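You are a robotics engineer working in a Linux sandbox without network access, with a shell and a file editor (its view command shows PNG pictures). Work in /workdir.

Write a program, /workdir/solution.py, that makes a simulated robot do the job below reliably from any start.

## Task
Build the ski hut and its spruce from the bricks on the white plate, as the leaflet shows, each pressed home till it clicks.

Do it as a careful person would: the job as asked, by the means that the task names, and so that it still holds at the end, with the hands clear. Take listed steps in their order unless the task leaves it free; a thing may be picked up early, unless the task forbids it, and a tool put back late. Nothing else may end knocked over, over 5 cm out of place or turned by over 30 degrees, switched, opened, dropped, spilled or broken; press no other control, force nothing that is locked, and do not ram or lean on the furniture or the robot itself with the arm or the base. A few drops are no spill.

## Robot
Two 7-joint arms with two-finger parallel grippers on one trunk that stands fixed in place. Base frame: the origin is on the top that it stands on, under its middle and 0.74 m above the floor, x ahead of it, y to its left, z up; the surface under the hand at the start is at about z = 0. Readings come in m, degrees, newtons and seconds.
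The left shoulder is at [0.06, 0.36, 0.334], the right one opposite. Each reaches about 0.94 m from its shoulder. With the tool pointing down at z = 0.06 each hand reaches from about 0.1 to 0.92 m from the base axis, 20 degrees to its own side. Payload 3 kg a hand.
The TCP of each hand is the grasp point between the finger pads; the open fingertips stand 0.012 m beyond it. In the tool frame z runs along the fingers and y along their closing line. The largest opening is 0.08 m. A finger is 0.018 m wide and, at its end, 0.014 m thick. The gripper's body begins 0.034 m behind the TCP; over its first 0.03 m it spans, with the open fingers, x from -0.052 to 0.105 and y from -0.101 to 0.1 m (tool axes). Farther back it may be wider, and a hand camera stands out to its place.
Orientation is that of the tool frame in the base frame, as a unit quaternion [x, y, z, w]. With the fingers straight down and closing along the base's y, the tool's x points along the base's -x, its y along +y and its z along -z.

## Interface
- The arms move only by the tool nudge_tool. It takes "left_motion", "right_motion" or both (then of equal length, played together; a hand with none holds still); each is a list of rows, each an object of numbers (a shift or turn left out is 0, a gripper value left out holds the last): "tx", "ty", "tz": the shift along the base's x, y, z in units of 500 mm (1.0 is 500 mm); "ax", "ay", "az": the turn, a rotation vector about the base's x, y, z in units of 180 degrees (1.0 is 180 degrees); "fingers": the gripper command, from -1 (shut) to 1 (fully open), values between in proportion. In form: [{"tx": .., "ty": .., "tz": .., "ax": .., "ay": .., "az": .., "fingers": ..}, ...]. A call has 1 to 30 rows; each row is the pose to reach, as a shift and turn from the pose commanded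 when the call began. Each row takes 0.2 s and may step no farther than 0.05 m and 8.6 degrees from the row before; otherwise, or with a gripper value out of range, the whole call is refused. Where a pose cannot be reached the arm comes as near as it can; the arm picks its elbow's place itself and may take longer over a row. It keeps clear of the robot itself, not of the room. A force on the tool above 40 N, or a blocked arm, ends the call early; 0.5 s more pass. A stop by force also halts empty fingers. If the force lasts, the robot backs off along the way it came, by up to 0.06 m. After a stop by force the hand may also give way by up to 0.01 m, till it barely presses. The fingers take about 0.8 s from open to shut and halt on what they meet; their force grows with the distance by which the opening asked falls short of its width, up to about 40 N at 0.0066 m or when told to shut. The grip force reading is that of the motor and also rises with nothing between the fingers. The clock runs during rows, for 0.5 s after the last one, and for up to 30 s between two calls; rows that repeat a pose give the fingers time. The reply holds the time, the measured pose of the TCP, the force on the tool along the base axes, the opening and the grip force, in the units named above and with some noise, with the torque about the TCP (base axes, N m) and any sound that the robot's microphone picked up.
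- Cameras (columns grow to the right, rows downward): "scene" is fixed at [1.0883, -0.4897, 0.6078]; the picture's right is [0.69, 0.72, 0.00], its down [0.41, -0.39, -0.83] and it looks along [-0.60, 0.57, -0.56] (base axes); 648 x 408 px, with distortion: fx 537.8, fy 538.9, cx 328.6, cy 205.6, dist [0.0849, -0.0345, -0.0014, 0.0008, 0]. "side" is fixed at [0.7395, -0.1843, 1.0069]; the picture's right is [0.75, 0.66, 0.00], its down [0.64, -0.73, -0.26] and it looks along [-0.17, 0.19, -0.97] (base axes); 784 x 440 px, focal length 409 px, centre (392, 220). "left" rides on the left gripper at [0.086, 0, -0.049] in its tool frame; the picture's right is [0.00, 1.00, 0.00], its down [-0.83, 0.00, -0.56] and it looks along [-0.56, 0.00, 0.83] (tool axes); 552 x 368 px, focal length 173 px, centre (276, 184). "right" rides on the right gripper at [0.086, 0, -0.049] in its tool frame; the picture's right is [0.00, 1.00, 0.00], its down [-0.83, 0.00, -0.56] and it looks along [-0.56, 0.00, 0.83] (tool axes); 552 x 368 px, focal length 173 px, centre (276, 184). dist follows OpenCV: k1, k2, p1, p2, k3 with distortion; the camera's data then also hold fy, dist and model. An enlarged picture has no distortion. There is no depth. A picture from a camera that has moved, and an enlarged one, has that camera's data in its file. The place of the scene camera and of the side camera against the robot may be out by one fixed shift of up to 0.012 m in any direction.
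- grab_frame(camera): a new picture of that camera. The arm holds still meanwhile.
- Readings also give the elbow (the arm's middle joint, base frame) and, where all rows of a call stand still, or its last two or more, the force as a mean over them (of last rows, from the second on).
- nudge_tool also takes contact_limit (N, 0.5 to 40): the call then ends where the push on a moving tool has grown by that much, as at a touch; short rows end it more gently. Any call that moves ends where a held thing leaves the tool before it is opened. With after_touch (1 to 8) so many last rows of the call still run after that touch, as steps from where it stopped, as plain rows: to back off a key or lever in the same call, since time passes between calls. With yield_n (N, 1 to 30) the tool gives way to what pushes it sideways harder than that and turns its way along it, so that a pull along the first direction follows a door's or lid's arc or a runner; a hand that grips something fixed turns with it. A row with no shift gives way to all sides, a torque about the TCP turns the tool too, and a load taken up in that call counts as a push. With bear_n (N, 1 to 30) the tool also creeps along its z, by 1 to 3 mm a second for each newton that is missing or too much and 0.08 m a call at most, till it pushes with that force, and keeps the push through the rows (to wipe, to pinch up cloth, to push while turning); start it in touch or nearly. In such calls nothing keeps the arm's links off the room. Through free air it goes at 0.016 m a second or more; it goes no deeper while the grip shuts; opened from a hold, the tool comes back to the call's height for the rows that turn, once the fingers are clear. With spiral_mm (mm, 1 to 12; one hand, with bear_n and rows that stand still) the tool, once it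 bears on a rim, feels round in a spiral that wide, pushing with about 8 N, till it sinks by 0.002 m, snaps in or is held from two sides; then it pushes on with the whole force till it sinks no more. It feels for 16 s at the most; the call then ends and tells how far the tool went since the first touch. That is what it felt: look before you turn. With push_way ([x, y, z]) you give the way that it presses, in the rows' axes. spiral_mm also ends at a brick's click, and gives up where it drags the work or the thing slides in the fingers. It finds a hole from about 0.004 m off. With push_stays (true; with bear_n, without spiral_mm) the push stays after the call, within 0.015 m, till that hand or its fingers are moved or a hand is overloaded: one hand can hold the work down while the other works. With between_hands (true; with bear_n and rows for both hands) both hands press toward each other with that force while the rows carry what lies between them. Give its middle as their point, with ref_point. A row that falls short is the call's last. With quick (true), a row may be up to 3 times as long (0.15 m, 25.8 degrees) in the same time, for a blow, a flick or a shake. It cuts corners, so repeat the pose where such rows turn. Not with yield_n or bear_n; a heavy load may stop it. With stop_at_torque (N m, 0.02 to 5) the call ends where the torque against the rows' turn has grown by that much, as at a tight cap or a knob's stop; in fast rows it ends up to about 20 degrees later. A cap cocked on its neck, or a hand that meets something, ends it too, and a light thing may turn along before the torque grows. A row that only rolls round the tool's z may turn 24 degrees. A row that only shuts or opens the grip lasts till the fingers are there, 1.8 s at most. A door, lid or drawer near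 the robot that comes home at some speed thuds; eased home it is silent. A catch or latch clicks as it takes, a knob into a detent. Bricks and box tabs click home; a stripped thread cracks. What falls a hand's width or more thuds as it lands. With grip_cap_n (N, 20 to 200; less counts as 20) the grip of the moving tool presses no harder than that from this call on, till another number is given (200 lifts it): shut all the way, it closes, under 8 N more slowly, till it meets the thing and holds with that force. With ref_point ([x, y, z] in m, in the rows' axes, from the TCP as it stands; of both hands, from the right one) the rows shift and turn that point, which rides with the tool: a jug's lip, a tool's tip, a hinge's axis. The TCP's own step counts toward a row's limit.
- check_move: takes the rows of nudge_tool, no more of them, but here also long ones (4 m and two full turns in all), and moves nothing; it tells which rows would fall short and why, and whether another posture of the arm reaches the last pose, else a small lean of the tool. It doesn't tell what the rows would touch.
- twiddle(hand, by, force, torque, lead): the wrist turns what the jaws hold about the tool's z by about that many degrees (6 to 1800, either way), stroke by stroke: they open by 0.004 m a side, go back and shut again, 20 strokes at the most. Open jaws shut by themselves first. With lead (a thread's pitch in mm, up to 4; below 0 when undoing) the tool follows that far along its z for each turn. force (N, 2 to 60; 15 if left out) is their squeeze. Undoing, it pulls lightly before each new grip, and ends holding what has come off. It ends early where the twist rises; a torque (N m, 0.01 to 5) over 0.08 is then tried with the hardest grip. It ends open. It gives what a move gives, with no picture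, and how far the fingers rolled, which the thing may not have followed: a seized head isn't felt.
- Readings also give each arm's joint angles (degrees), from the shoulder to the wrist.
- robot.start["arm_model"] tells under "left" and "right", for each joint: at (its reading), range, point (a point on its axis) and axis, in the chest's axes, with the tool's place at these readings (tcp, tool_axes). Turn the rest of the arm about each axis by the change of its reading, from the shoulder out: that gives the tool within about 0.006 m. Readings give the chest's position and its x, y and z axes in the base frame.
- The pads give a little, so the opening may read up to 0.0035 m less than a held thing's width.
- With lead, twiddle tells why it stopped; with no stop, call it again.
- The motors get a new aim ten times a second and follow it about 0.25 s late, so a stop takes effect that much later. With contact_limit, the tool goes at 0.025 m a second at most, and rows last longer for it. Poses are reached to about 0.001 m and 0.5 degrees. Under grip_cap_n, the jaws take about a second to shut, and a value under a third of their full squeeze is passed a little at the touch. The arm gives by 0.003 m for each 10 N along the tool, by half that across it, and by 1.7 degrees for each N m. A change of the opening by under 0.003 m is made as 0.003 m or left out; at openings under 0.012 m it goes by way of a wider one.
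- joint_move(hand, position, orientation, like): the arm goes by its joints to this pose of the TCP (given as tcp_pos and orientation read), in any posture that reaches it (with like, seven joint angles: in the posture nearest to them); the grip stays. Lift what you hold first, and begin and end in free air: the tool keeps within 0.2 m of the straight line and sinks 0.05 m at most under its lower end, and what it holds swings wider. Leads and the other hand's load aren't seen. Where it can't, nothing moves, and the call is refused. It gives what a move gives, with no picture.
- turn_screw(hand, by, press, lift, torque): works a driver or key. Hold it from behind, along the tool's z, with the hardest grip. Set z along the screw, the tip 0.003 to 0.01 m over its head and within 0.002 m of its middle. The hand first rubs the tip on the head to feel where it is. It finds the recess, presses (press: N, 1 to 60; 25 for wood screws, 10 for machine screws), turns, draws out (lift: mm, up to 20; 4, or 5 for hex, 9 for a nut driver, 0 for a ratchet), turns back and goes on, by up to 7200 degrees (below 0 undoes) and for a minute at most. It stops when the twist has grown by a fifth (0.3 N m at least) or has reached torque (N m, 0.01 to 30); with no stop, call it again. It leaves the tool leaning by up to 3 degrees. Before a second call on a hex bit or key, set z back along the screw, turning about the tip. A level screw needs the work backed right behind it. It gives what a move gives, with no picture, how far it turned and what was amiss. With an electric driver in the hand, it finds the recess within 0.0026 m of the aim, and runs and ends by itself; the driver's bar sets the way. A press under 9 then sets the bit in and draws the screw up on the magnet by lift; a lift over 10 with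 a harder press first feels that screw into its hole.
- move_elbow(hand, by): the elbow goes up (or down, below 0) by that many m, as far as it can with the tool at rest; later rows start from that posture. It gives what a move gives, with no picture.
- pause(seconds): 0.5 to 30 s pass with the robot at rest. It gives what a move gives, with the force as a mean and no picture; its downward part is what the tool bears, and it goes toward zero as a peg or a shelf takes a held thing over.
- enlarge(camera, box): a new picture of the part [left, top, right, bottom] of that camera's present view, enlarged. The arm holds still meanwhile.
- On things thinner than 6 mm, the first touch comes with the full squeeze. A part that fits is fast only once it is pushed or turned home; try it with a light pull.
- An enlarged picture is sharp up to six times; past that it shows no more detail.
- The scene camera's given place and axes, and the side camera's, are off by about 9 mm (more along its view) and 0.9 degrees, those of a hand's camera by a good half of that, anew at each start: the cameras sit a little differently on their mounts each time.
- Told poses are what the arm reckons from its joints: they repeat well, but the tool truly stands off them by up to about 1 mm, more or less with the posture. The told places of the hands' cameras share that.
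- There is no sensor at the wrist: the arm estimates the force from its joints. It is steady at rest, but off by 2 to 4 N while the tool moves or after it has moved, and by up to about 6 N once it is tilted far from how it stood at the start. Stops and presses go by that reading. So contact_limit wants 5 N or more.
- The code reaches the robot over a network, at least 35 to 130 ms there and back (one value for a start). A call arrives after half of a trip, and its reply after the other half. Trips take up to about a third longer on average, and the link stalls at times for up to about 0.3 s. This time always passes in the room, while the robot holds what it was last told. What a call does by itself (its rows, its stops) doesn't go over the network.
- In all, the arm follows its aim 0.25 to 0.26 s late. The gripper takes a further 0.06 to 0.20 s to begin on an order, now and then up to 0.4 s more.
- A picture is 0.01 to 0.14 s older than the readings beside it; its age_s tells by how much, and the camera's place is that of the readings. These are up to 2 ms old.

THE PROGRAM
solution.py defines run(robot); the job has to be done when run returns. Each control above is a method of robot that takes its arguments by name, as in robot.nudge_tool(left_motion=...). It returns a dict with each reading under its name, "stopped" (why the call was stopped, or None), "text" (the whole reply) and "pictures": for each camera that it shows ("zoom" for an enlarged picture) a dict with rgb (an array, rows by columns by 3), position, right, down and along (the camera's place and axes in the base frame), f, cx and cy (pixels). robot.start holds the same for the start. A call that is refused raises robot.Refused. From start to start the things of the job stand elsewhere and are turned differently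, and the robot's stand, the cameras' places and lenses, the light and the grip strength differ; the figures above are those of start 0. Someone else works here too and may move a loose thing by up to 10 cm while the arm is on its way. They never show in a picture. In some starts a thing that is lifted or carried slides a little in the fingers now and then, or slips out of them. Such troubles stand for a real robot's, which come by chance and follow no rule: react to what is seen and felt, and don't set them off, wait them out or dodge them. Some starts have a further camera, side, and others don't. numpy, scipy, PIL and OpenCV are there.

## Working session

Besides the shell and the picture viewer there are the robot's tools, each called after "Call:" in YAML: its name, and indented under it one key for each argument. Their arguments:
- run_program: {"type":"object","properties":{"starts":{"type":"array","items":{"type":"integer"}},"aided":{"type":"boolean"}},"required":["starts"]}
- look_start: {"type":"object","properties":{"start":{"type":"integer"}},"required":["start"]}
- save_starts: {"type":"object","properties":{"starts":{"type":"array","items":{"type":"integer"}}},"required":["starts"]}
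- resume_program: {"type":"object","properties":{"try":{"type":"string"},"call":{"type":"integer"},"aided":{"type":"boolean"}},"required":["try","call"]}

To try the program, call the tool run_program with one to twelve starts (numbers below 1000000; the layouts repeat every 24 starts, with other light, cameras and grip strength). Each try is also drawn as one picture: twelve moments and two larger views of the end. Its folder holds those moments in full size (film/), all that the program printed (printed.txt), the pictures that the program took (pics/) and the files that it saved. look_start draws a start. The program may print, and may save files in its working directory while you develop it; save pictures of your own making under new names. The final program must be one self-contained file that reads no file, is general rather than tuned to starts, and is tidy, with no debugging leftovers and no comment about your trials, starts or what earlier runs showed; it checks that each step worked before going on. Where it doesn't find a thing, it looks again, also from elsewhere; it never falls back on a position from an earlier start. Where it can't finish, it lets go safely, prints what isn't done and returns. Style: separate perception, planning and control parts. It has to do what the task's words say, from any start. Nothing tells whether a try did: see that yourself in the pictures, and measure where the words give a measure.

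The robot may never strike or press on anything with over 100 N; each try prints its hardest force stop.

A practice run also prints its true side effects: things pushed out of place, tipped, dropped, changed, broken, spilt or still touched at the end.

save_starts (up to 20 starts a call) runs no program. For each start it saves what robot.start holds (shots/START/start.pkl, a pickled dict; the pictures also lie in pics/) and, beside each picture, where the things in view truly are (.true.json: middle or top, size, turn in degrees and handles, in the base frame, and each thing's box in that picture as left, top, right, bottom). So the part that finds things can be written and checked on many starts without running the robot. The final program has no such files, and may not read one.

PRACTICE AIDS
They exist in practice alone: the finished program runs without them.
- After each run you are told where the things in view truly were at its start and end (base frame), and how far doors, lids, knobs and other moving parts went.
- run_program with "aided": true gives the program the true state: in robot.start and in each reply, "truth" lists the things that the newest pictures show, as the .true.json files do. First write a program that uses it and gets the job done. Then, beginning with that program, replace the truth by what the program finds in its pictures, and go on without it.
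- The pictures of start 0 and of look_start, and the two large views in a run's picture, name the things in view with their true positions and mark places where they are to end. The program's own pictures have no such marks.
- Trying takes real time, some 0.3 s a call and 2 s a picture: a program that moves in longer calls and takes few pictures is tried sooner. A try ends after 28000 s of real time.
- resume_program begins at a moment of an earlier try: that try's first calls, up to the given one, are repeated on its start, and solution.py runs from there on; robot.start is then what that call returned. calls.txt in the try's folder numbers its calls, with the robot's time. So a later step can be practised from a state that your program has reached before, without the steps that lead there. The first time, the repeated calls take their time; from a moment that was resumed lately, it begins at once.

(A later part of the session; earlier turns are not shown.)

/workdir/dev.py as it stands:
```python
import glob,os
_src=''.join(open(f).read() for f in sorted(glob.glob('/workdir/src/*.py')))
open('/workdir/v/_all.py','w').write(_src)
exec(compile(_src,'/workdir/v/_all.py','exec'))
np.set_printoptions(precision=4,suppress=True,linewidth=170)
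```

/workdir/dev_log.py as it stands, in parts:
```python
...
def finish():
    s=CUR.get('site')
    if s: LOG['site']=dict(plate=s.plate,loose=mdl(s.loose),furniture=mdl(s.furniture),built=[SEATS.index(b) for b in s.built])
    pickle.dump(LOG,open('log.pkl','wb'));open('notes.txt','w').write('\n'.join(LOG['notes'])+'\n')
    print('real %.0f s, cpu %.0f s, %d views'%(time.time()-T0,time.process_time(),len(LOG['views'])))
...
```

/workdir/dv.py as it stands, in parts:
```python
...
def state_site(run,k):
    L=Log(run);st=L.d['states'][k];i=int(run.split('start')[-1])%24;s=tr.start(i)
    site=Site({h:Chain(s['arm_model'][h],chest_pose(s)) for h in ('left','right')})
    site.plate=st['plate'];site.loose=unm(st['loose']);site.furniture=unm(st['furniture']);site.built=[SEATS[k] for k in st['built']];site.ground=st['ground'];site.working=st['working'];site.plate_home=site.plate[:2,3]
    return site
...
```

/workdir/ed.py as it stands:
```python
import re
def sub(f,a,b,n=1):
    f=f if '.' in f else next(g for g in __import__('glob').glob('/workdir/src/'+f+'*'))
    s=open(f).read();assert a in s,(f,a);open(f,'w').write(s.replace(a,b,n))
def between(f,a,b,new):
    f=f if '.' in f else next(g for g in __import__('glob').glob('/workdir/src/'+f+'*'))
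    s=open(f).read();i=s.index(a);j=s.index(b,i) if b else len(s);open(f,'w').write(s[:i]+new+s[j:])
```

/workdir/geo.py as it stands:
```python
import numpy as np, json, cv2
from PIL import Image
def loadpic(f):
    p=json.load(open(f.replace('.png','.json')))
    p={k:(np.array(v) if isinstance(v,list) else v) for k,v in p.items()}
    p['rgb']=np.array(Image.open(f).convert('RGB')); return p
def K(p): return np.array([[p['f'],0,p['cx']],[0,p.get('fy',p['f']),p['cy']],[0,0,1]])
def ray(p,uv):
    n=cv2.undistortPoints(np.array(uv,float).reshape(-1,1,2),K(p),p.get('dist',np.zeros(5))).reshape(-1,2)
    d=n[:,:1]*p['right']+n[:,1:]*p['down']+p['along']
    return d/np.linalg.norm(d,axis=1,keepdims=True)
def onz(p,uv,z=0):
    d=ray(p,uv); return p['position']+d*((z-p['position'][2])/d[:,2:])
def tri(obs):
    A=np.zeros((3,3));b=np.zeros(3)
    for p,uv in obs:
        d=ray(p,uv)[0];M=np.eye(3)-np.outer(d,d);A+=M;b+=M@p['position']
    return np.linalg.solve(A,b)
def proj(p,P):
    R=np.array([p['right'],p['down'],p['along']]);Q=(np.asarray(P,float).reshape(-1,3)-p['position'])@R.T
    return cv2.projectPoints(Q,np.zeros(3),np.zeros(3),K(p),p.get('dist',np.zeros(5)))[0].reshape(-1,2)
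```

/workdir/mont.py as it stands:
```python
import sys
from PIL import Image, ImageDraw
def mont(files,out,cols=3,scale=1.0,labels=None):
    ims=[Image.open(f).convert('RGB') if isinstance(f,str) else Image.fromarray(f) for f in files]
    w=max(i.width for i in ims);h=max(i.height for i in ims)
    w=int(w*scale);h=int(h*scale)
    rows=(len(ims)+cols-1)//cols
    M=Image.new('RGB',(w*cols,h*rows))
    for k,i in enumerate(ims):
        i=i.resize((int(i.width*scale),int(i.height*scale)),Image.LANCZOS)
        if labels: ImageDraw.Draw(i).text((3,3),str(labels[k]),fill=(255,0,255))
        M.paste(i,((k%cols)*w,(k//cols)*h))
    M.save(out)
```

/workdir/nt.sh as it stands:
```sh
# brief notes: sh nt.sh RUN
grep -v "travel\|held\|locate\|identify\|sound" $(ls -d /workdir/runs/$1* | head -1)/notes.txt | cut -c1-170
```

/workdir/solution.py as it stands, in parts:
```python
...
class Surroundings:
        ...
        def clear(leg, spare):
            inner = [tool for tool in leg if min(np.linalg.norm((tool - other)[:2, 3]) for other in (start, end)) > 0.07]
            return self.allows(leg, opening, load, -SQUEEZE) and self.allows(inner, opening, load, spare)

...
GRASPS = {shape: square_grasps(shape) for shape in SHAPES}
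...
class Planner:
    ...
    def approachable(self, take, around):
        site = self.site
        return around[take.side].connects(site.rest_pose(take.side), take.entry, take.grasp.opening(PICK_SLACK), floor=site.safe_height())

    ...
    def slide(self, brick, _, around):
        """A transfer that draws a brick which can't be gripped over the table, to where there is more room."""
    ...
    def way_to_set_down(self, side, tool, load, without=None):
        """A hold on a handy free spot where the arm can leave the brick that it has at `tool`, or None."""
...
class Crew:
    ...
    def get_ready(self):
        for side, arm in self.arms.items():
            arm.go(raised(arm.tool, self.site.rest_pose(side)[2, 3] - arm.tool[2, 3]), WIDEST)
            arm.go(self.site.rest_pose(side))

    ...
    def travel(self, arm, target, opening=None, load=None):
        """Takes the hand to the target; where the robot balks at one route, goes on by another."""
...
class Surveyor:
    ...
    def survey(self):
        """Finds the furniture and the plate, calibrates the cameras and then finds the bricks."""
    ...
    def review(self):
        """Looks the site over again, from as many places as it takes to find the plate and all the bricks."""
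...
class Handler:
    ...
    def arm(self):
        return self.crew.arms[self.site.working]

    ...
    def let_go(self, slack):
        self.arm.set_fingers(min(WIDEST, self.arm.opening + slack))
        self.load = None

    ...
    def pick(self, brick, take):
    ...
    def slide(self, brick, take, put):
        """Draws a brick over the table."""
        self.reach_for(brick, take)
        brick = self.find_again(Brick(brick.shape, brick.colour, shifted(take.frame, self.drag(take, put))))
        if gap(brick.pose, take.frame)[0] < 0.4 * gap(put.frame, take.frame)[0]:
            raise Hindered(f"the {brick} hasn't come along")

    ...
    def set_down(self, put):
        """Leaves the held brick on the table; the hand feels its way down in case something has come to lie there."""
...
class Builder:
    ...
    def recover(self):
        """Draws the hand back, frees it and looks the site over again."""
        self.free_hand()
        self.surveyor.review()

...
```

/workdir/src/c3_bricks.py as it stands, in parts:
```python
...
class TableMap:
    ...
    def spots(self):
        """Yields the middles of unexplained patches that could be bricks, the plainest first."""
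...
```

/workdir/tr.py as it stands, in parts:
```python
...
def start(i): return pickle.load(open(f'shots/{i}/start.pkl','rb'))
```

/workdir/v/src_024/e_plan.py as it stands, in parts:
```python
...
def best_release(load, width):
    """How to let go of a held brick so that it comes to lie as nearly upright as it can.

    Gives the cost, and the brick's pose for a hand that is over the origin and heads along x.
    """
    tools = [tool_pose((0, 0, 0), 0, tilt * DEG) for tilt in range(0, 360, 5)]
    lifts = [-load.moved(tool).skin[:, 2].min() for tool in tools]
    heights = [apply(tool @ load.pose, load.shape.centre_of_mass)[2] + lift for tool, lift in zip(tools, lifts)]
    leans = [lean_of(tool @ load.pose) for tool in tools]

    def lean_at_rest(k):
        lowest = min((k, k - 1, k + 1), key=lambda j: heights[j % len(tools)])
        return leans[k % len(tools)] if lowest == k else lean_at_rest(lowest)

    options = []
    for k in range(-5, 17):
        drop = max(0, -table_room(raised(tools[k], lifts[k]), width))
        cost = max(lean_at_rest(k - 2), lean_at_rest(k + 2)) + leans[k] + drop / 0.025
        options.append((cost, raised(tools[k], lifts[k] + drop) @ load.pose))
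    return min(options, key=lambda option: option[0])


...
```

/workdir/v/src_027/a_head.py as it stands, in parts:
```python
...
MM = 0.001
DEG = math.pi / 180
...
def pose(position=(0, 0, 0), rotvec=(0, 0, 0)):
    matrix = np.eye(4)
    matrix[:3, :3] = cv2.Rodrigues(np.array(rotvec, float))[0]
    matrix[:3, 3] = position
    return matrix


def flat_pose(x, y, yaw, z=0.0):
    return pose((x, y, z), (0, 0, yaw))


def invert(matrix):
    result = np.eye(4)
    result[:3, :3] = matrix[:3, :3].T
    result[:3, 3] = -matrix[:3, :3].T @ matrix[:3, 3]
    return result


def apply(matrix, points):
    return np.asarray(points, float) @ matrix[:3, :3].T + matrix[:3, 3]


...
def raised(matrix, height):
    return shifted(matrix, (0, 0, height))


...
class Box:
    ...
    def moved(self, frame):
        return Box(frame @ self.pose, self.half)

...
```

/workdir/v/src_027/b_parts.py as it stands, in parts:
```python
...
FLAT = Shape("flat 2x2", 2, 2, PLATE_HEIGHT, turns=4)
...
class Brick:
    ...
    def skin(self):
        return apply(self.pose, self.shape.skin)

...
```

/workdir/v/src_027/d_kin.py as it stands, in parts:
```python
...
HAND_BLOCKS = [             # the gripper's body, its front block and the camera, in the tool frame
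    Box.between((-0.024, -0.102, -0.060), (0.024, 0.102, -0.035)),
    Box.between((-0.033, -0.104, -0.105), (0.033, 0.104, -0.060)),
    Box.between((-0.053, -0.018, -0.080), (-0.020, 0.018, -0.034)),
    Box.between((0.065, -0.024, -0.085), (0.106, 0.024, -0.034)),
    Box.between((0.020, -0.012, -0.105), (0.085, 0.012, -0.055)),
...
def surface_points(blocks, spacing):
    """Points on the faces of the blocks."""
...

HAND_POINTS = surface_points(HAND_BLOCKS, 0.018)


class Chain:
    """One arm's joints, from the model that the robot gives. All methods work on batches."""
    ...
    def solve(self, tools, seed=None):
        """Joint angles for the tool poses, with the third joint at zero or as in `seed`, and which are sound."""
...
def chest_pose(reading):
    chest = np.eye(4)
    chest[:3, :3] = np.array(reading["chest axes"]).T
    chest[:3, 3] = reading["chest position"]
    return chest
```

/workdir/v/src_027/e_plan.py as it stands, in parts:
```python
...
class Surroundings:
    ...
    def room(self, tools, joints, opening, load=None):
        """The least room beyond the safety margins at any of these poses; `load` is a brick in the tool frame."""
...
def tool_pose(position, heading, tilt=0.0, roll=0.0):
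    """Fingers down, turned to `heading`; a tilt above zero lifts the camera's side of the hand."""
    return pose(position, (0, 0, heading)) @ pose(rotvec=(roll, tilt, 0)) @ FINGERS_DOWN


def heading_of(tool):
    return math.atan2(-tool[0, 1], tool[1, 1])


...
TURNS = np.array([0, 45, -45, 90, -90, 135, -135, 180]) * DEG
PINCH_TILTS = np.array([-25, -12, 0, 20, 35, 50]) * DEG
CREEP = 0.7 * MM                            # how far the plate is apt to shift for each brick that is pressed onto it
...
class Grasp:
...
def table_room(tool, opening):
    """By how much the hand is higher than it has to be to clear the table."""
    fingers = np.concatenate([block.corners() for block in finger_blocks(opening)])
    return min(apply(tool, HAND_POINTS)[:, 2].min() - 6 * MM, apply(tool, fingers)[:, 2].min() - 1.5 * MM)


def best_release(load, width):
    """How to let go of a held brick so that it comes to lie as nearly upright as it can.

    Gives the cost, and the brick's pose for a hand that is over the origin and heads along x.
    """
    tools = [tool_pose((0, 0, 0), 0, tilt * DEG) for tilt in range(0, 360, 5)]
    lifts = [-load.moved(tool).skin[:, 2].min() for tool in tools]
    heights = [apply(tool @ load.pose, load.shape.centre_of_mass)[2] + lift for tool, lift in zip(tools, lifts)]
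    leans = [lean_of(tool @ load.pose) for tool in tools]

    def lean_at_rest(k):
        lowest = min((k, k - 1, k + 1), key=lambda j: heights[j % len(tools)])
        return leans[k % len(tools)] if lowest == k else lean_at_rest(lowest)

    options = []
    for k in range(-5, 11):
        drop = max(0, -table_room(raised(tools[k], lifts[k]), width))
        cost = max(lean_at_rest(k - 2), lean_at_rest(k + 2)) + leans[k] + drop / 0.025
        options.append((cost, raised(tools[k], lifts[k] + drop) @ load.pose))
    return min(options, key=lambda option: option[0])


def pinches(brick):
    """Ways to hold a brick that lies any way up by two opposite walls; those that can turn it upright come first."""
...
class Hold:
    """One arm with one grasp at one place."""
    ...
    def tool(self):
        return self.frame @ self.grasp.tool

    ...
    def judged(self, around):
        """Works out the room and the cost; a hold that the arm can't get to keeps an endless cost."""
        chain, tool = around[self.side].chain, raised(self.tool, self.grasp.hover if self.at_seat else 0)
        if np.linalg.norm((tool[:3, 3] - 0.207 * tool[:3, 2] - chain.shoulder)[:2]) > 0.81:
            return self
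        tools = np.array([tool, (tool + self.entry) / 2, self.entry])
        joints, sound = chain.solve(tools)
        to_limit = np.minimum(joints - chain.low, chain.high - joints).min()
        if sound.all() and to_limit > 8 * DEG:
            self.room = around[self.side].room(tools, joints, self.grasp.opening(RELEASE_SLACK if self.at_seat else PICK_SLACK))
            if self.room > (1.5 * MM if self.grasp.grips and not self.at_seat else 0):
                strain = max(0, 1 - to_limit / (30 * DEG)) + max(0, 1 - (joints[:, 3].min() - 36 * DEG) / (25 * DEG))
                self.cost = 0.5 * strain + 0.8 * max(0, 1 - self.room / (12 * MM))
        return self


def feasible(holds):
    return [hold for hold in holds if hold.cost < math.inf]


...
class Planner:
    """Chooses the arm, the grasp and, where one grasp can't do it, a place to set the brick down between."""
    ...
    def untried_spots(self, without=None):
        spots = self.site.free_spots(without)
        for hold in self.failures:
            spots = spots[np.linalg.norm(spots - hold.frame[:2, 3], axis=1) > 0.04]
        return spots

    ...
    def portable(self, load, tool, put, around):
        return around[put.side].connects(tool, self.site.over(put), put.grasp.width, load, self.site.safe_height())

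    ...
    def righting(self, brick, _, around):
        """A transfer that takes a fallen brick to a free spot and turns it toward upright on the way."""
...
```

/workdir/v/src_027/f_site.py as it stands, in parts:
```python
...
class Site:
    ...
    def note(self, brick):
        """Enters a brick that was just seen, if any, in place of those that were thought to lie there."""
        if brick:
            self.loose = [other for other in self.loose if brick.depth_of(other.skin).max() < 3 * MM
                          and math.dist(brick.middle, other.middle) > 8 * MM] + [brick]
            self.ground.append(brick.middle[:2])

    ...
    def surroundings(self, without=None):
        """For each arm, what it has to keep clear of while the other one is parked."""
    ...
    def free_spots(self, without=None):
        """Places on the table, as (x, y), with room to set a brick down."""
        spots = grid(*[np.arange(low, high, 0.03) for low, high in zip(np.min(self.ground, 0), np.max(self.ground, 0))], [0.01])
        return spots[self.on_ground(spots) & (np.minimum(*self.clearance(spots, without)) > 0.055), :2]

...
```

```bash
cd /workdir && python - <<'E'
from ed import *
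sub('e_','PINCH_TILTS = np.array([-25, -12, 0, 20, 35, 50]) * DEG','PINCH_TILTS = np.array([-25, -20, -12, 0, 20, 35, 50]) * DEG')
sub('e_','''    for k in range(-5, 11):
        drop = max(0, -table_room(raised(tools[k], lifts[k]), width))
        cost = max(lean_at_rest(k - 2), lean_at_rest(k + 2)) + leans[k] + drop / 0.025
''','''    for k in range(-5, 17):
        drop = max(0, -table_room(raised(tools[k], lifts[k]), width))
        cost = max(lean_at_rest(k - 2), lean_at_rest(k + 2)) + leans[k] + drop / 0.025 + 0.1 * max(0, k - 10)
''')
sub('e_','''                strain = max(0, 1 - to_limit / (30 * DEG)) + max(0, 1 - (joints[:, 3].min() - 36 * DEG) / (25 * DEG))
                self.cost = 0.5 * strain + 0.8 * max(0, 1 - self.room / (12 * MM))
''','''                ease = np.array([to_limit / 30, (joints[:, 3].min() - 36 * DEG) / 25, np.abs(joints[:, 5]).min() / 15]) / DEG
                self.cost = 0.5 * np.maximum(0, 1 - ease).sum() + 0.8 * max(0, 1 - self.room / (12 * MM))
''')
E
cat > t_flip.py <<'E'
from dv import *
import sys
lean=lambda P:round(math.acos(min(1,P[2,2]))/DEG)
tl=lambda tool:round(math.atan2(-(flat_pose(0,0,-heading_of(tool))@tool)[0,2],-tool[2,2])/DEG)
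rng=np.random.default_rng(0)
for run in sorted(glob.glob('runs/027_*'))[int(sys.argv[1])::2]:
    site=state_site(run,12);spots=site.free_spots()
    for shape,col,rot in ((FLAT,'white',180),):
        p=spots[rng.integers(len(spots))]
        b=Brick(shape,col,flat_pose(*p,rng.uniform(0,6))@pose(rotvec=(rot*DEG,0,0)));b.pose[2,3]-=b.skin[:,2].min();b=Brick(shape,col,b.pose)
        site.note(b);pl=Planner(site);t=time.time();ar=site.surroundings(b)
        T=pl.righting(b,None,ar)
        if T:
            q=site.chains[T.put.side].solve(T.put.tool)[0][0]/DEG
            print(run[-2:],b,np.round(p,2),'lean',lean(b.pose),'->',lean(T.put.frame),'drop %.0f'%(1e3*Brick(b.shape,'',T.put.frame).skin[:,2].min()),'tilts',tl(T.take.tool),tl(T.put.tool),'tcp',np.round((T.take.grasp.tool[:3,3]-b.shape.centre_of_mass)*1e3),'cost %.1f'%T.take.grasp.cost,np.round(q).astype(int),'t %.0f'%(time.time()-t),flush=True)
        else: print(run[-2:],b,np.round(p,2),'NO PINCH t %.0f'%(time.time()-t),flush=True)
E
python t_flip.py 0 > v/f0.txt 2>&1 & python t_flip.py 1; wait; cat v/f0.txt; python - <<'E'
from dv import *
print(FLAT.centre_of_mass, FLAT.height)
s=tr.start(0);print(s['arm_model']['left']['range'])
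E
```

```text
49 white flat 2x2 [ 0.6  -0.12] NO PINCH t 25
51 white flat 2x2 [ 0.45 -0.12] NO PINCH t 25
53 white flat 2x2 [0.09 0.18] lean 180 -> 120 drop -0 tilts 35 -25 tcp [ 12.  -0. -12.] cost 6.8 [  67   10    0  164   26   30 -174] t 2
55 white flat 2x2 [ 0.08 -0.15] lean 180 -> 120 drop 0 tilts 35 -25 tcp [ -0.  -0. -12.] cost 6.7 [  77   33    0  121   17   49 -163] t 2
57 white flat 2x2 [ 0.27 -0.18] NO PINCH t 26
59 white flat 2x2 [ 0.48 -0.06] NO PINCH t 22
48 white flat 2x2 [ 0.63 -0.15] NO PINCH t 25
50 white flat 2x2 [0.32 0.18] NO PINCH t 28
52 white flat 2x2 [ 0.11 -0.12] NO PINCH t 28
54 white flat 2x2 [ 0.06 -0.12] NO PINCH t 2
56 white flat 2x2 [0.27 0.18] lean 180 -> 130 drop 0 tilts 0 50 tcp [ 8. -0. -9.] cost 6.5 [ 63  45   0 102  28  78  20] t 17
58 white flat 2x2 [ 0.3  -0.24] NO PINCH t 25
[0.     0.     0.0038] 0.0064
[[-164.0, 164.0], [-99.0, 99.0], [-164.0, 164.0], [6.0, 174.0], [-164.0, 164.0], [-33.0, 179.0], [-209.0, 119.0]]
```

```bash
cd /workdir && python - <<'E'
from ed import *
sub('e_','for k in range(-5, 17):','for k in range(-5, 16):')
E
cat > t_f2.py <<'E'
from dv import *
lean=lambda P:round(math.acos(min(1,P[2,2]))/DEG)
tl=lambda tool:round(math.atan2(-(flat_pose(0,0,-heading_of(tool))@tool)[0,2],-tool[2,2])/DEG)
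b=Brick(FLAT,'white',flat_pose(.5,0,0)@pose(rotvec=(math.pi,0,0)));b.pose[2,3]-=b.skin[:,2].min();b=Brick(FLAT,'white',b.pose)
G=pinches(b);print(len(G))
for g in G[:60:4]:
    load=Brick(FLAT,'white',invert(g.tool));c,r=best_release(load,g.width)
    print(tl(b.pose@g.tool),np.round((b.pose@g.tool)[:3,3]*1e3-(500,0,0)),'->',tl(r@g.tool),lean(r),'drop %.0f'%(1e3*Brick(FLAT,'',r).skin[:,2].min()),'cost %.2f %.2f'%(c,g.cost))
site=state_site('runs/027_start49',14);around=site.surroundings()
for t,h in ((60,.036),(65,.04),(70,.045),(75,.05),(80,.062)):
  for side in ('left',):
    out=[]
    for x,y in ((.3,0),(.4,.15),(.7,-.1),(.7,.1),(.8,0)):
        s=''
        for hd in range(0,360,30):
            tool=tool_pose((x,y,h),hd*DEG,t*DEG);q,ok=site.chains[side].solve(tool)
            s+='-' if not ok[0] else '+' if around[side].room(tool[None],q,.045)>0 else 'o'
        out.append(s)
    print(t,side,*out)
E
python t_f2.py
```

```text
140
-20 [ 0. 12. 19.] -> 75 85 drop 21 cost 4.41 5.93
-20 [ 0.  8. 19.] -> 75 85 drop 25 cost 4.57 6.05
-20 [ 4.  0. 19.] -> 75 85 drop 29 cost 4.73 6.18
-12 [ 0.  8. 16.] -> 50 118 drop 0 cost 5.17 6.33
-20 [ 0. -0. 19.] -> 75 85 drop 33 cost 4.89 6.33
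-12 [ 4.  0. 16.] -> 50 118 drop 2 cost 5.24 6.37
-12 [ 0. -0. 16.] -> 45 123 drop 0 cost 5.25 6.37
-12 [ 0. -4. 16.] -> 40 128 drop 0 cost 5.34 6.47
-20 [ 0. -4. 19.] -> 75 85 drop 37 cost 5.05 6.50
-12 [ 0. 12. 16.] -> 50 118 drop 0 cost 5.17 6.50
0 [ 0.  8. 16.] -> 50 130 drop 0 cost 5.41 6.55
0 [ 0. -0. 16.] -> 45 135 drop 0 cost 5.50 6.59
0 [ 0.  4. 16.] -> 50 130 drop 2 cost 5.49 6.59
-12 [ 0. -8. 16.] -> 40 128 drop 3 cost 5.47 6.62
-20 [ 0. -8. 19.] -> 75 85 drop 41 cost 5.21 6.69
60 left ++-----+++++ oo------+o++ ---+--++---- --ooo-++o--- ---+-o++----
65 left ++-----+++++ oo------+o++ ---+--++---- --ooo-++o--- ---+--++----
70 left ++-----+++++ oo-------o++ ---+--++---- --ooo-++o--- ---o--++----
75 left ++-----+++++ oo-------o++ ---+--++---- --ooo-o+o--- ---o--++----
80 left ++-----+++++ oo-------o++ ---+--++---- --ooo-++o--- ---o--++----
```

```bash
cd /workdir && (python t_flip.py 0 > v/f0.txt 2>&1 & python t_flip.py 1; wait; cat v/f0.txt); sh nt.sh 027_start49 | grep -A1 "STATE 1[2-7]" | cut -c1-130
```

```text
49 white flat 2x2 [ 0.6  -0.12] NO PINCH t 26
51 white flat 2x2 [ 0.45 -0.12] NO PINCH t 25
53 white flat 2x2 [0.09 0.18] lean 180 -> 120 drop -0 tilts 35 -25 tcp [ 12.  -0. -12.] cost 6.8 [  67   10    0  164   26   30 -174] t 2
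55 white flat 2x2 [ 0.08 -0.15] lean 180 -> 120 drop 0 tilts 35 -25 tcp [ -0.  -0. -12.] cost 6.7 [  77   33    0  121   17   49 -163] t 2
57 white flat 2x2 [ 0.27 -0.18] NO PINCH t 25
59 white flat 2x2 [ 0.48 -0.06] NO PINCH t 21
48 white flat 2x2 [ 0.63 -0.15] NO PINCH t 24
50 white flat 2x2 [0.32 0.18] lean 180 -> 118 drop 0 tilts -12 50 tcp [-8.  0. -9.] cost 6.3 [55 48  0 97 30 80 23] t 21
52 white flat 2x2 [ 0.11 -0.12] lean 180 -> 118 drop 0 tilts -12 50 tcp [ 0. -8. -9.] cost 6.3 [ 71  43   0 105  27  77  18] t 12
54 white flat 2x2 [ 0.06 -0.12] NO PINCH t 2
56 white flat 2x2 [0.27 0.18] lean 180 -> 118 drop 0 tilts -12 50 tcp [ 8. -0. -9.] cost 6.3 [ 63  45   0 102  28  78  20] t 4
58 white flat 2x2 [ 0.3  -0.24] lean 180 -> 118 drop -0 tilts -12 50 tcp [-8.  0. -9.] cost 6.3 [  70   42    0  110 -123   29  -31] t 19
 555.2 v131 STATE 12 call 622
 555.2 v131 PLAN white flat 2x2 [0.605 0.137] left seat 9 grasp (0.00 1.50 15.11 | -180.00 -12.00 -90.00)   room 6 2 cpu 1.8
--
 578.0 v140 STATE 13 call 652
 578.0 v140 STRAY white flat 2x2 (604.85 134.45 8.15 | -171.45 -3.59 173.01) take (603.84 121.92 16.42 | -176.41 0.00 83.01) put (
--
 606.8 v144 STATE 14 call 679
 606.8 v144 STRAY white flat 2x2 (691.71 -79.94 10.51 | 179.93 0.10 -7.39) take (690.69 -87.88 15.76 | 179.89 12.00 -97.42) put (6
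--
 644.3 v148 STATE 15 call 711
 644.3 v148 STRAY white flat 2x2 (698.25 -102.08 11.72 | 177.78 -3.94 37.99) take (704.65 -96.85 16.98 | 177.74 11.99 37.37) put (
--
 687.8 v152 STATE 16 call 747
 687.8 v152 STRAY white flat 2x2 (691.29 -76.52 11.66 | -179.49 1.30 -98.90) take (699.21 -77.88 16.91 | -178.67 12.00 -8.63) put 
--
 720.5 v164 STATE 17 call 785
 720.5 v164 STRAY white flat 2x2 (784.42 -68.13 12.98 | -178.56 1.98 -144.69) take (777.91 -72.57 18.23 | -178.53 12.00 -144.43) p
```

```bash
cd /workdir && cat > t_f3.py <<'E'
from dv import *
tl=lambda tool:round(math.atan2(-(flat_pose(0,0,-heading_of(tool))@tool)[0,2],-tool[2,2])/DEG)
site=state_site('runs/027_start49',14);b=[b for b in site.loose if not b.stands][0];around=site.surroundings(b);pl=Planner(site)
takes=feasible(Hold(side,g,b.pose).judged(around) for g in pinches(b)[:6] for side in around)
for take in takes[:3]:
    load=b.moved(invert(take.tool));c,rel=best_release(load,take.grasp.width);side=take.side
    spots=pl.untried_spots(b);print(side,tl(take.tool),tl(rel@take.grasp.tool),len(spots),'z',(rel@take.grasp.tool)[2,3])
    puts=[Hold(side,take.grasp,flat_pose(*s,heading_of(take.tool)+t)@rel).judged(around) for s in spots for t in TURNS]
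    print('sound',sum(p.room>-math.inf for p in puts),'room',sum(p.room>0 for p in puts),np.round(sorted(p.cost for p in feasible(puts)),2)[:20])
    for p in sorted(feasible(puts),key=lambda p:p.cost)[:6]:
        print(np.round(p.tool[:3,3],2),round(heading_of(p.tool)/DEG),np.round(site.chains[side].solve(p.tool)[0][0]/DEG).astype(int),pl.portable(load,take.entry,p,around))
E
python t_f3.py
```

```text
right -20 75 214 z 0.048394221259834926
sound 734 room 0 []
right -20 75 214 z 0.04839422125983491
sound 734 room 0 []
right -20 75 214 z 0.04839422125983492
sound 734 room 0 []
```

```bash
cd /workdir && python - <<'E'
from dv import *
s=tr.start(0);c=Chain(s['arm_model']['left'],chest_pose(s))
print(np.round(apply(invert(c.tool),c.ball_centre[-5:]),3),c.ball_radius[-5:])
E
```

```text
[[-0.     0.    -0.25 ]
 [-0.     0.    -0.21 ]
 [-0.     0.    -0.17 ]
 [-0.     0.    -0.125]
 [-0.042  0.042 -0.125]] [0.052 0.052 0.052 0.048 0.036]
```

```bash
cd /workdir && python - <<'E'
from ed import *
sub('d_','''HAND_POINTS = surface_points(HAND_BLOCKS, 0.018)
''','''HAND_POINTS = surface_points(HAND_BLOCKS, 0.018)
WRIST_POD = (-0.08, 0.0, -0.117)        # the part of the wrist that comes lowest when the hand lies nearly level
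''')
sub('e_','''apply(tool, HAND_POINTS)[:, 2].min() - 6 * MM, apply(tool, fingers)''','''apply(tool, np.vstack([HAND_POINTS, WRIST_POD]))[:, 2].min() - 6 * MM, apply(tool, fingers)''')
E
python t_f3.py; python t_f2.py | head -9
```

```text
right -20 75 214 z 0.05299223782613053
sound 736 room 425 [0. 0. 0. 0. 0. 0. 0. 0. 0. 0. 0. 0. 0. 0. 0. 0. 0. 0. 0. 0.]
[0.06 0.06 0.05] 38 [ 73  46   0 107  34  97  15] True
[0.09 0.03 0.05] 38 [ 69  44   0 111  31  96  13] True
[0.09 0.06 0.05] 38 [ 70  47   0 104  32  99  15] True
[0.12 0.09 0.05] -7 [ 60  39   0 122  64  83  17] True
[0.12 0.12 0.05] -7 [ 61  42   0 117  65  83  20] True
[0.15 0.06 0.05] -7 [ 55  39   0 124  59  84  16] True
right -20 75 214 z 0.052992237826130516
sound 736 room 425 [0. 0. 0. 0. 0. 0. 0. 0. 0. 0. 0. 0. 0. 0. 0. 0. 0. 0. 0. 0.]
[0.06 0.06 0.05] 38 [ 73  46   0 107  34  97  15] True
[0.09 0.03 0.05] 38 [ 69  44   0 111  31  96  13] True
[0.09 0.06 0.05] 38 [ 70  47   0 104  32  99  15] True
[0.12 0.09 0.05] -7 [ 60  39   0 122  64  83  17] True
[0.12 0.12 0.05] -7 [ 61  42   0 117  65  83  20] True
[0.15 0.06 0.05] -7 [ 55  39   0 124  59  84  16] True
right -20 75 214 z 0.05299223782613052
sound 736 room 425 [0. 0. 0. 0. 0. 0. 0. 0. 0. 0. 0. 0. 0. 0. 0. 0. 0. 0. 0. 0.]
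[0.06 0.06 0.05] 38 [ 73  46   0 107  34  97  15] True
[0.09 0.03 0.05] 38 [ 69  44   0 111  31  96  13] True
[0.09 0.06 0.05] 38 [ 70  47   0 104  32  99  15] True
[0.12 0.09 0.05] -7 [ 60  39   0 122  64  83  17] True
[0.12 0.12 0.05] -7 [ 61  42   0 117  65  83  20] True
[0.15 0.06 0.05] -7 [ 55  39   0 124  59  84  16] True
140
-20 [12.  0. 19.] -> 75 85 drop 26 cost 4.60 6.11
-20 [ 0. -8. 19.] -> 75 85 drop 30 cost 4.76 6.23
-12 [ 0.  8. 16.] -> 50 118 drop 0 cost 5.17 6.33
-20 [ 4.  0. 19.] -> 75 85 drop 34 cost 4.92 6.36
-12 [ 4.  0. 16.] -> 50 118 drop 2 cost 5.24 6.37
-12 [ 0. -0. 16.] -> 45 123 drop 0 cost 5.25 6.37
-12 [ 0. -4. 16.] -> 40 128 drop 0 cost 5.34 6.47
-12 [ 0. 12. 16.] -> 50 118 drop 0 cost 5.17 6.50
```

```bash
cd /workdir && python - <<'E'
from ed import *
sub('e_','cost = max(lean_at_rest(k - 2), lean_at_rest(k + 2)) + leans[k]','cost = 2 * max(lean_at_rest(k - 2), lean_at_rest(k + 2)) + leans[k]')
E
(python t_flip.py 0 > v/f0.txt 2>&1 & python t_flip.py 1; wait; cat v/f0.txt); cat exp_common.py; cat exp_sab.py
```

```text
49 white flat 2x2 [ 0.6  -0.12] lean 180 -> 85 drop 26 tilts -20 75 tcp [ -0. -12. -12.] cost 7.7 [ 34  54   0  92 114  57  32] t 1
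51 white flat 2x2 [ 0.45 -0.12] lean 180 -> 85 drop 26 tilts -20 75 tcp [ 12.   0. -12.] cost 7.7 [ 64  48   0 105 -94  71 -28] t 1
53 white flat 2x2 [0.09 0.18] lean 180 -> 120 drop -0 tilts 35 -25 tcp [ 12.  -0. -12.] cost 9.9 [  67   10    0  164   26   30 -174] t 2
55 white flat 2x2 [ 0.08 -0.15] lean 180 -> 120 drop 0 tilts 35 -25 tcp [ -0.  -0. -12.] cost 9.8 [  77   33    0  121   17   49 -163] t 2
57 white flat 2x2 [ 0.27 -0.18] lean 180 -> 85 drop 26 tilts -20 75 tcp [ -0. -12. -12.] cost 7.7 [  80   39    0  122 -113   67  -17] t 1
59 white flat 2x2 [ 0.48 -0.06] lean 180 -> 85 drop 26 tilts -20 75 tcp [  0. -12. -12.] cost 7.7 [ 51  52   0  96 -45  98 -23] t 1
48 white flat 2x2 [ 0.63 -0.15] lean 180 -> 85 drop 26 tilts -20 75 tcp [ 12.  -0. -12.] cost 7.7 [  53   55    0   91 -111   59  -33] t 1
50 white flat 2x2 [0.32 0.18] lean 180 -> 85 drop 26 tilts -20 75 tcp [  0.  12. -12.] cost 7.7 [ 45  44   0 112  71  82  23] t 1
52 white flat 2x2 [ 0.11 -0.12] lean 180 -> 85 drop 26 tilts -20 75 tcp [  0. -12. -12.] cost 7.7 [ 67  57   0  86  32 108  19] t 2
54 white flat 2x2 [ 0.06 -0.12] NO PINCH t 2
56 white flat 2x2 [0.27 0.18] lean 180 -> 85 drop 34 tilts -20 75 tcp [  4.  -0. -12.] cost 7.9 [ 58  58   0  82  33 109  21] t 2
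58 white flat 2x2 [ 0.3  -0.24] lean 180 -> 85 drop 26 tilts -20 75 tcp [-12.   0. -12.] cost 7.7 [  73   42    0  116 -139   57  -15] t 1
def parse(name):
    sh=BASE if 'base' in name else LONG if 'four' in name else SLOPE if 'slop' in name else ROUND if 'round' in name else FLAT if 'plate' in name else SQUARE
    return sh,name.split()[0]
def true_site(robot):
    crew=Crew(robot);CUR['link']=crew.link;site=crew.site
    for t in robot.start['truth']:
        sh,col=parse(t['name']);P=flat_pose(*t['centre'][:2],t['yaw']*DEG)
        if sh is BASE: site.plate=P
        else: site.note(Brick(sh,col,P))
    site.furniture=leaflet_blocks(flat_pose(0.523,0.236,0))
    crew.get_ready();return crew
def truth_near(crew,arm,p):
    arm.look();T=crew.link.reading['truth'];t=min(T,key=lambda t:math.dist(t['centre'][:2],p[:2]));return t
SAB={'n':0,'p':0}
_co0=Handler.carry_over
def _co1(self,put):
    s=self.site
    if 'rng' not in SAB: SAB['rng']=np.random.default_rng(int(abs(self.crew.link.robot.start['left_tcp_pos'][0]*1e4+s.plate[0,3]*1e3)))
    rng=SAB['rng'];u=rng.random()
    if SAB['n']<DROPS and u<0.2:
        SAB['n']+=1
        around=s.surroundings()[self.arm.side]
        legs=next(around.routes(self.arm.tool,s.over(put),self.arm.opening,self.load,s.safe_height()),None)
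        if legs:
            P=[p for l in legs for p in l];k=int(rng.uniform(0.1,1.0)*len(P))
            self.arm.follow(P[:k+1]);o=self.arm.opening
            self.arm.set_fingers(min(0.08,o+0.01));self.arm.set_fingers(0)
            say('SABOTAGE',self.load,ps(self.arm.tool))
    return _co0(self,put)
Handler.carry_over=_co1
_adv2=Builder.advance
def _adv3(self,seats):
    s=self.site
    if 'rng' in SAB and SAB['p']<PLATES and SAB['rng'].random()<0.2:
        rng=SAB['rng']
        for _ in range(200):
            a,r=rng.uniform(0,6.28),rng.uniform(0.02,0.1);P=shifted(s.plate,(r*math.cos(a),r*math.sin(a),0))@flat_pose(0,0,rng.uniform(-25,25)*DEG)
            if s.crowding(P)>0.015 and min(b.distance(PLATE.moved(P).skin).min() for b in s.furniture+s.fixtures)>0.06:
                say('SABOTAGE plate',ps(s.plate),'->',ps(P));s.plate=P;SAB['p']+=1;break
    return _adv2(self,seats)
Builder.advance=_adv3
_mr0=Surveyor.map_room
def _mr1(self,views):
    _mr0(self,views);s=self.site
    if NEARER and s.plate is not None and s.plate[1,3]>0.1 and s.plate[0,3]>0.4: s.furniture=[b.moved(pose((0,s.plate[1,3]-NEARER,0))) for b in s.furniture]
Surveyor.map_room=_mr1
DROPS,PLATES,NEARER=2,2,0.172
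```

```bash
cd /workdir && cat > exp_flip.py <<'E'
def run(robot):
    b=Builder(robot);site,pl,h=b.site,b.planner,b.handler;rng=np.random.default_rng(1);out=[]
    lean=lambda P:round(math.acos(min(1,P[2,2]))/DEG)
    tl=lambda tool:round(math.atan2(-(flat_pose(0,0,-heading_of(tool))@tool)[0,2],-tool[2,2])/DEG)
    b.crew.get_ready();b.surveyor.survey()
    for n in range(16):
        try:
            flat=next((x for x in site.loose if x.shape is FLAT),None)
            if flat is None: out.append('lost');b.recover();continue
            around=site.surroundings(flat);pl.failures.clear()
            if flat.stands:
                takes=sorted(feasible(Hold(s,g,flat.pose).judged(around) for s in around for g in GRASPS[FLAT]),key=lambda t:t.cost+t.grasp.cost)
                take=next(t for t in takes if pl.approachable(t,around));h.pick(flat,take)
                put=pl.way_to_set_down(take.side,h.arm.tool,h.load)
                b.crew.travel(h.arm,tool_pose(put.tool[:3,3]+(0,0,0.075),heading_of(put.tool),rng.uniform(35,50)*DEG),load=h.load)
                h.let_go(0.02);out.append('| drop');b.surveyor.review()
            else:
                T=pl.righting(flat,None,around) or pl.slide(flat,None,around)
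                out.append('%d:%d/%d'%(lean(flat.pose),tl(T.take.tool),tl(T.put.tool)))
                if T.take.grasp.grips: h.pick(flat,T.take);h.set_down(T.put)
                else: h.slide(flat,T.take,T.put)
        except Hindered as t:
            out.append('(%s)'%str(t)[-45:])
            try: b.recover()
            except Hindered as t: out.append('((%s))'%t)
        except Exception: print(traceback.format_exc()[-400:]);break
    print(*out);finish()
E
cat src/*.py dev_log.py exp_flip.py > solution.py; python -c "import solution"
```

```text
(no output)
```

Call:
run_program:
  starts: [0,2,7,9]

```text
start 0: the program ran to its end; ended at 536 s after 469 calls; force stops 0; side effects: none; picture: runs/028_start0/film.png
truly, at the start (base frame, m): white base plate middle [0.539, 0.055, 0.005], turned -178.0 degrees; brown two-by-four brick middle [0.79, 0.116, 0.012], turned -4.0 degrees; brown two-by-two brick middle [0.662, 0.057, 0.012], turned -3.0 degrees; yellow two-by-two brick middle [0.391, 0.074, 0.012], turned 158.0 degrees; brown two-by-four brick middle [0.159, 0.202, 0.012], turned -146.0 degrees; brown two-by-four brick middle [0.676, 0.114, 0.012], turned -164.0 degrees; red two-by-two sloped brick middle [0.533, -0.11, 0.012], turned 96.0 degrees; red two-by-two sloped brick middle [0.238, 0.07, 0.012], turned -172.0 degrees; red two-by-two sloped brick middle [0.545, 0.149, 0.012], turned -83.0 degrees; red two-by-two sloped brick middle [0.658, 0.184, 0.012], turned 139.0 degrees; grey two-by-two brick middle [0.711, -0.135, 0.012], turned 147.0 degrees; white two-by-two building plate middle [0.634, -0.051, 0.005], turned -12.0 degrees; brown round brick middle [0.789, -0.054, 0.012], turned 108.0 degrees; green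 two-by-four brick middle [0.352, -0.034, 0.012], turned 174.0 degrees; green two-by-two sloped brick middle [0.182, -0.053, 0.012], turned -77.0 degrees; green two-by-two sloped brick middle [0.531, -0.043, 0.012], turned 50.0 degrees
truly, at the end (base frame, m): white base plate middle [0.539, 0.055, 0.005], turned -178.0 degrees; brown two-by-four brick middle [0.79, 0.116, 0.012], turned -4.0 degrees; brown two-by-two brick middle [0.662, 0.058, 0.012], turned -2.0 degrees; yellow two-by-two brick middle [0.391, 0.074, 0.012], turned 158.0 degrees; brown two-by-four brick middle [0.159, 0.202, 0.012], turned -146.0 degrees; brown two-by-four brick middle [0.676, 0.114, 0.012], turned -164.0 degrees; red two-by-two sloped brick middle [0.533, -0.11, 0.012], turned 96.0 degrees; red two-by-two sloped brick middle [0.238, 0.07, 0.012], turned -172.0 degrees; red two-by-two sloped brick middle [0.545, 0.149, 0.012], turned -83.0 degrees; red two-by-two sloped brick middle [0.658, 0.184, 0.012], turned 139.0 degrees; grey two-by-two brick middle [0.711, -0.135, 0.012], turned 147.0 degrees; white two-by-two building plate middle [0.688, 0.014, 0.005], turned -40.0 degrees; brown round brick middle [0.789, -0.054, 0.012], turned 108.0 degrees; green two-by-four brick middle [0.352, -0.034, 0.012], turned 174.0 degrees; green two-by-two sloped brick middle [0.182, -0.053, 0.012], turned -77.0 degrees; green two-by-two sloped brick middle [0.531, -0.043, 0.012], turned 50.0 degrees
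| drop 176:-20/70 (the white flat 2x2 isn't where it was) 179:-20/70 180:-20/75 180:-20/75 171:-20/65 (there is no room round the white flat 2x2) 180:-20/75 180:-25/70 (there is no room round the white flat 2x2) 180:-20/75 (the white flat 2x2 isn't where it was) 180:-25/70 (there is no room round the white flat 2x2) 180:-20/75 (the white flat 2x2 isn't where it was) 178:-20/75 171:-12/75 (the right arm can't go on along its way) ((the right arm can't go on along its way)) 180:-20/75 (the white flat 2x2 isn't where it was) 179:-25/65 (there is no room round the white flat 2x2) 180:-20/75
real 584 s, cpu 130 s, 143 views

start 2: the program ran to its end; ended at 1200 s after 998 calls; force stops 0; side effects: hut on the floor; picture: runs/028_start2/film.png
truly, at the start (base frame, m): white base plate middle [0.507, 0.014, 0.005], turned 174.0 degrees; brown two-by-four brick middle [0.713, 0.11, 0.012], turned 170.0 degrees; brown two-by-two brick middle [0.706, 0.014, 0.012], turned 141.0 degrees; yellow two-by-two brick middle [0.313, 0.071, 0.012], turned -84.0 degrees; brown two-by-four brick middle [0.046, 0.136, 0.012], turned 118.0 degrees; brown two-by-four brick middle [0.585, 0.112, 0.012], turned 9.0 degrees; red two-by-two sloped brick middle [0.292, -0.217, 0.012], turned -161.0 degrees; red two-by-two sloped brick middle [0.261, -0.103, 0.012], turned -16.0 degrees; red two-by-two sloped brick middle [0.395, -0.023, 0.012], turned 81.0 degrees; red two-by-two sloped brick middle [0.499, -0.121, 0.012], turned -159.0 degrees; grey two-by-two brick middle [0.665, -0.071, 0.012], turned 72.0 degrees; white two-by-two building plate middle [0.646, 0.018, 0.005], turned 23.0 degrees; brown round brick middle [0.505, 0.12, 0.012], turned -32.0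 degrees; green two-by-four brick middle [0.142, 0.091, 0.012], turned -58.0 degrees; green two-by-two sloped brick middle [0.231, 0.199, 0.012], turned -60.0 degrees; green two-by-two sloped brick middle [0.378, 0.132, 0.012], turned -170.0 degrees
truly, at the end (base frame, m): white base plate middle [0.507, 0.014, 0.005], turned 174.0 degrees; brown two-by-four brick middle [0.713, 0.11, 0.012], turned 170.0 degrees; brown two-by-two brick middle [0.706, 0.014, 0.012], turned 141.0 degrees; yellow two-by-two brick middle [0.313, 0.071, 0.012], turned -84.0 degrees; brown two-by-four brick middle [0.046, 0.136, 0.012], turned 118.0 degrees; brown two-by-four brick middle [0.585, 0.112, 0.012], turned 9.0 degrees; red two-by-two sloped brick middle [0.292, -0.217, 0.012], turned -161.0 degrees; red two-by-two sloped brick middle [0.261, -0.103, 0.012], turned -16.0 degrees; red two-by-two sloped brick middle [0.395, -0.023, 0.012], turned 81.0 degrees; red two-by-two sloped brick middle [0.499, -0.121, 0.012], turned -159.0 degrees; grey two-by-two brick middle [0.665, -0.071, 0.012], turned 72.0 degrees; white two-by-two building plate middle [0.737, -0.7, -0.735], turned -20.0 degrees; brown round brick middle [0.505, 0.12, 0.012], turned -32.0 degrees; green two-by-four brick middle [0.142, 0.091, 0.012], turned -58.0 degrees; green two-by-two sloped brick middle [0.231, 0.199, 0.012], turned -60.0 degrees; green two-by-two sloped brick middle [0.378, 0.132, 0.012], turned -170.0 degrees
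| drop 176:-20/75 (the left arm can't go on along its way) 90:50/-20 | drop | drop 177:-25/65 (there is no room round the white flat 2x2) 180:-20/75 180:-20/75 (the left arm can't go on along its way) 178:-20/70 90:50/-15 | drop 178:-25/65 (there is no room round the white flat 2x2) 180:-20/75 (the white flat 2x2 isn't where it was) 180:-20/75 (the white flat 2x2 isn't where it was) lost lost
real 1632 s, cpu 635 s, 535 views

start 7: the program ran to its end; ended at 534 s after 473 calls; force stops 0; side effects: none; picture: runs/028_start7/film.png
truly, at the start (base frame, m): white base plate middle [0.523, 0.122, 0.005], turned 171.0 degrees; brown two-by-four brick middle [0.704, 0.004, 0.012], turned -94.0 degrees; brown two-by-two brick middle [0.617, 0.031, 0.012], turned -166.0 degrees; yellow two-by-two brick middle [0.427, -0.127, 0.012], turned 137.0 degrees; brown two-by-four brick middle [0.255, 0.095, 0.012], turned -54.0 degrees; brown two-by-four brick middle [0.772, 0.109, 0.012], turned -95.0 degrees; red two-by-two sloped brick middle [0.05, 0.121, 0.012], turned 3.0 degrees; red two-by-two sloped brick middle [0.219, -0.146, 0.012], turned 71.0 degrees; red two-by-two sloped brick middle [0.234, -0.012, 0.012], turned -105.0 degrees; red two-by-two sloped brick middle [0.824, 0.183, 0.012], turned 58.0 degrees; grey two-by-two brick middle [0.483, -0.003, 0.012], turned 33.0 degrees; white two-by-two building plate middle [0.819, 0.02, 0.005], turned 11.0 degrees; brown round brick middle [0.671, -0.133, 0.012], turned 82.0 degrees; green two-by-four brick middle [0.593, -0.056, 0.012], turned -7.0 degrees; green two-by-two sloped brick middle [0.397, 0.003, 0.012], turned -98.0 degrees; green two-by-two sloped brick middle [0.332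, 0.134, 0.012], turned -7.0 degrees
truly, at the end (base frame, m): 
| drop 175:-20/70 179:-20/70 90:-25/40 | drop 90:-25/40 (l; the commanded pose is now the measured one) 162:25/25 (the white flat 2x2 has been moved) 180:-20/75 179:-25/65 (there is no room round the white flat 2x2) 180:-20/75 179:-25/65 (there is no room round the white flat 2x2) 180:-20/75 179:-25/65 (there is no room round the white flat 2x2) 180:-20/75 (l; the commanded pose is now the measured one) | drop 175:-20/70 (there is no room round the white flat 2x2)
real 541 s, cpu 109 s, 146 views

start 9: the program ran to its end; ended at 480 s after 437 calls; force stops 0; side effects: none; picture: runs/028_start9/film.png
truly, at the start (base frame, m): white base plate middle [0.447, 0.069, 0.005], turned -176.0 degrees; brown two-by-four brick middle [0.726, 0.055, 0.012], turned 116.0 degrees; brown two-by-two brick middle [0.59, 0.08, 0.012], turned -151.0 degrees; yellow two-by-two brick middle [0.339, 0.15, 0.012], turned 176.0 degrees; brown two-by-four brick middle [0.099, 0.19, 0.012], turned 41.0 degrees; brown two-by-four brick middle [0.827, -0.124, 0.012], turned 106.0 degrees; red two-by-two sloped brick middle [0.192, -0.194, 0.012], turned -134.0 degrees; red two-by-two sloped brick middle [0.17, 0.024, 0.012], turned 111.0 degrees; red two-by-two sloped brick middle [0.077, 0.097, 0.012], turned 120.0 degrees; red two-by-two sloped brick middle [0.779, -0.02, 0.012], turned 26.0 degrees; grey two-by-two brick middle [0.56, 0.187, 0.012], turned 3.0 degrees; white two-by-two building plate middle [0.63, -0.133, 0.005], turned -119.0 degrees; brown round brick middle [0.631, -0.035, 0.012], turned 41.0 degrees; green two-by-four brick middle [0.387, -0.049, 0.012], turned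 113.0 degrees; green two-by-two sloped brick middle [0.256, 0.044, 0.012], turned -40.0 degrees; green two-by-two sloped brick middle [0.334, 0.054, 0.012], turned 4.0 degrees
truly, at the end (base frame, m): white base plate middle [0.447, 0.069, 0.005], turned -176.0 degrees; brown two-by-four brick middle [0.726, 0.055, 0.012], turned 116.0 degrees; brown two-by-two brick middle [0.59, 0.08, 0.012], turned -151.0 degrees; yellow two-by-two brick middle [0.339, 0.15, 0.012], turned 176.0 degrees; brown two-by-four brick middle [0.099, 0.19, 0.012], turned 41.0 degrees; brown two-by-four brick middle [0.827, -0.124, 0.012], turned 106.0 degrees; red two-by-two sloped brick middle [0.192, -0.194, 0.012], turned -134.0 degrees; red two-by-two sloped brick middle [0.17, 0.024, 0.012], turned 111.0 degrees; red two-by-two sloped brick middle [0.077, 0.097, 0.012], turned 120.0 degrees; red two-by-two sloped brick middle [0.779, -0.02, 0.012], turned 26.0 degrees; grey two-by-two brick middle [0.56, 0.187, 0.012], turned 3.0 degrees; white two-by-two building plate middle [0.723, -0.31, 0.005], turned 106.0 degrees; brown round brick middle [0.631, -0.035, 0.012], turned 41.0 degrees; green two-by-four brick middle [0.387, -0.049, 0.012], turned 113.0 degrees; green two-by-two sloped brick middle [0.256, 0.044, 0.012], turned -40.0 degrees; green two-by-two sloped brick middle [0.334, 0.054, 0.012], turned 4.0 degrees
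| drop (the white flat 2x2 has been moved) | drop | drop 176:-25/65 (there is no room round the white flat 2x2) 180:-20/75 128:50/-25 (the white flat 2x2 has been moved) 176:-20/70 (there is no room round the white flat 2x2) 180:-20/75 173:-25/60 (there is no room round the white flat 2x2) 180:-20/75 (the white flat 2x2 isn't where it was) 179:-25/70 (there is no room round the white flat 2x2) 180:-20/75 171:-20/65 ( the row's line, as far along as the tool got) 179:-20/70 90:50/-15
real 502 s, cpu 108 s, 142 views
```

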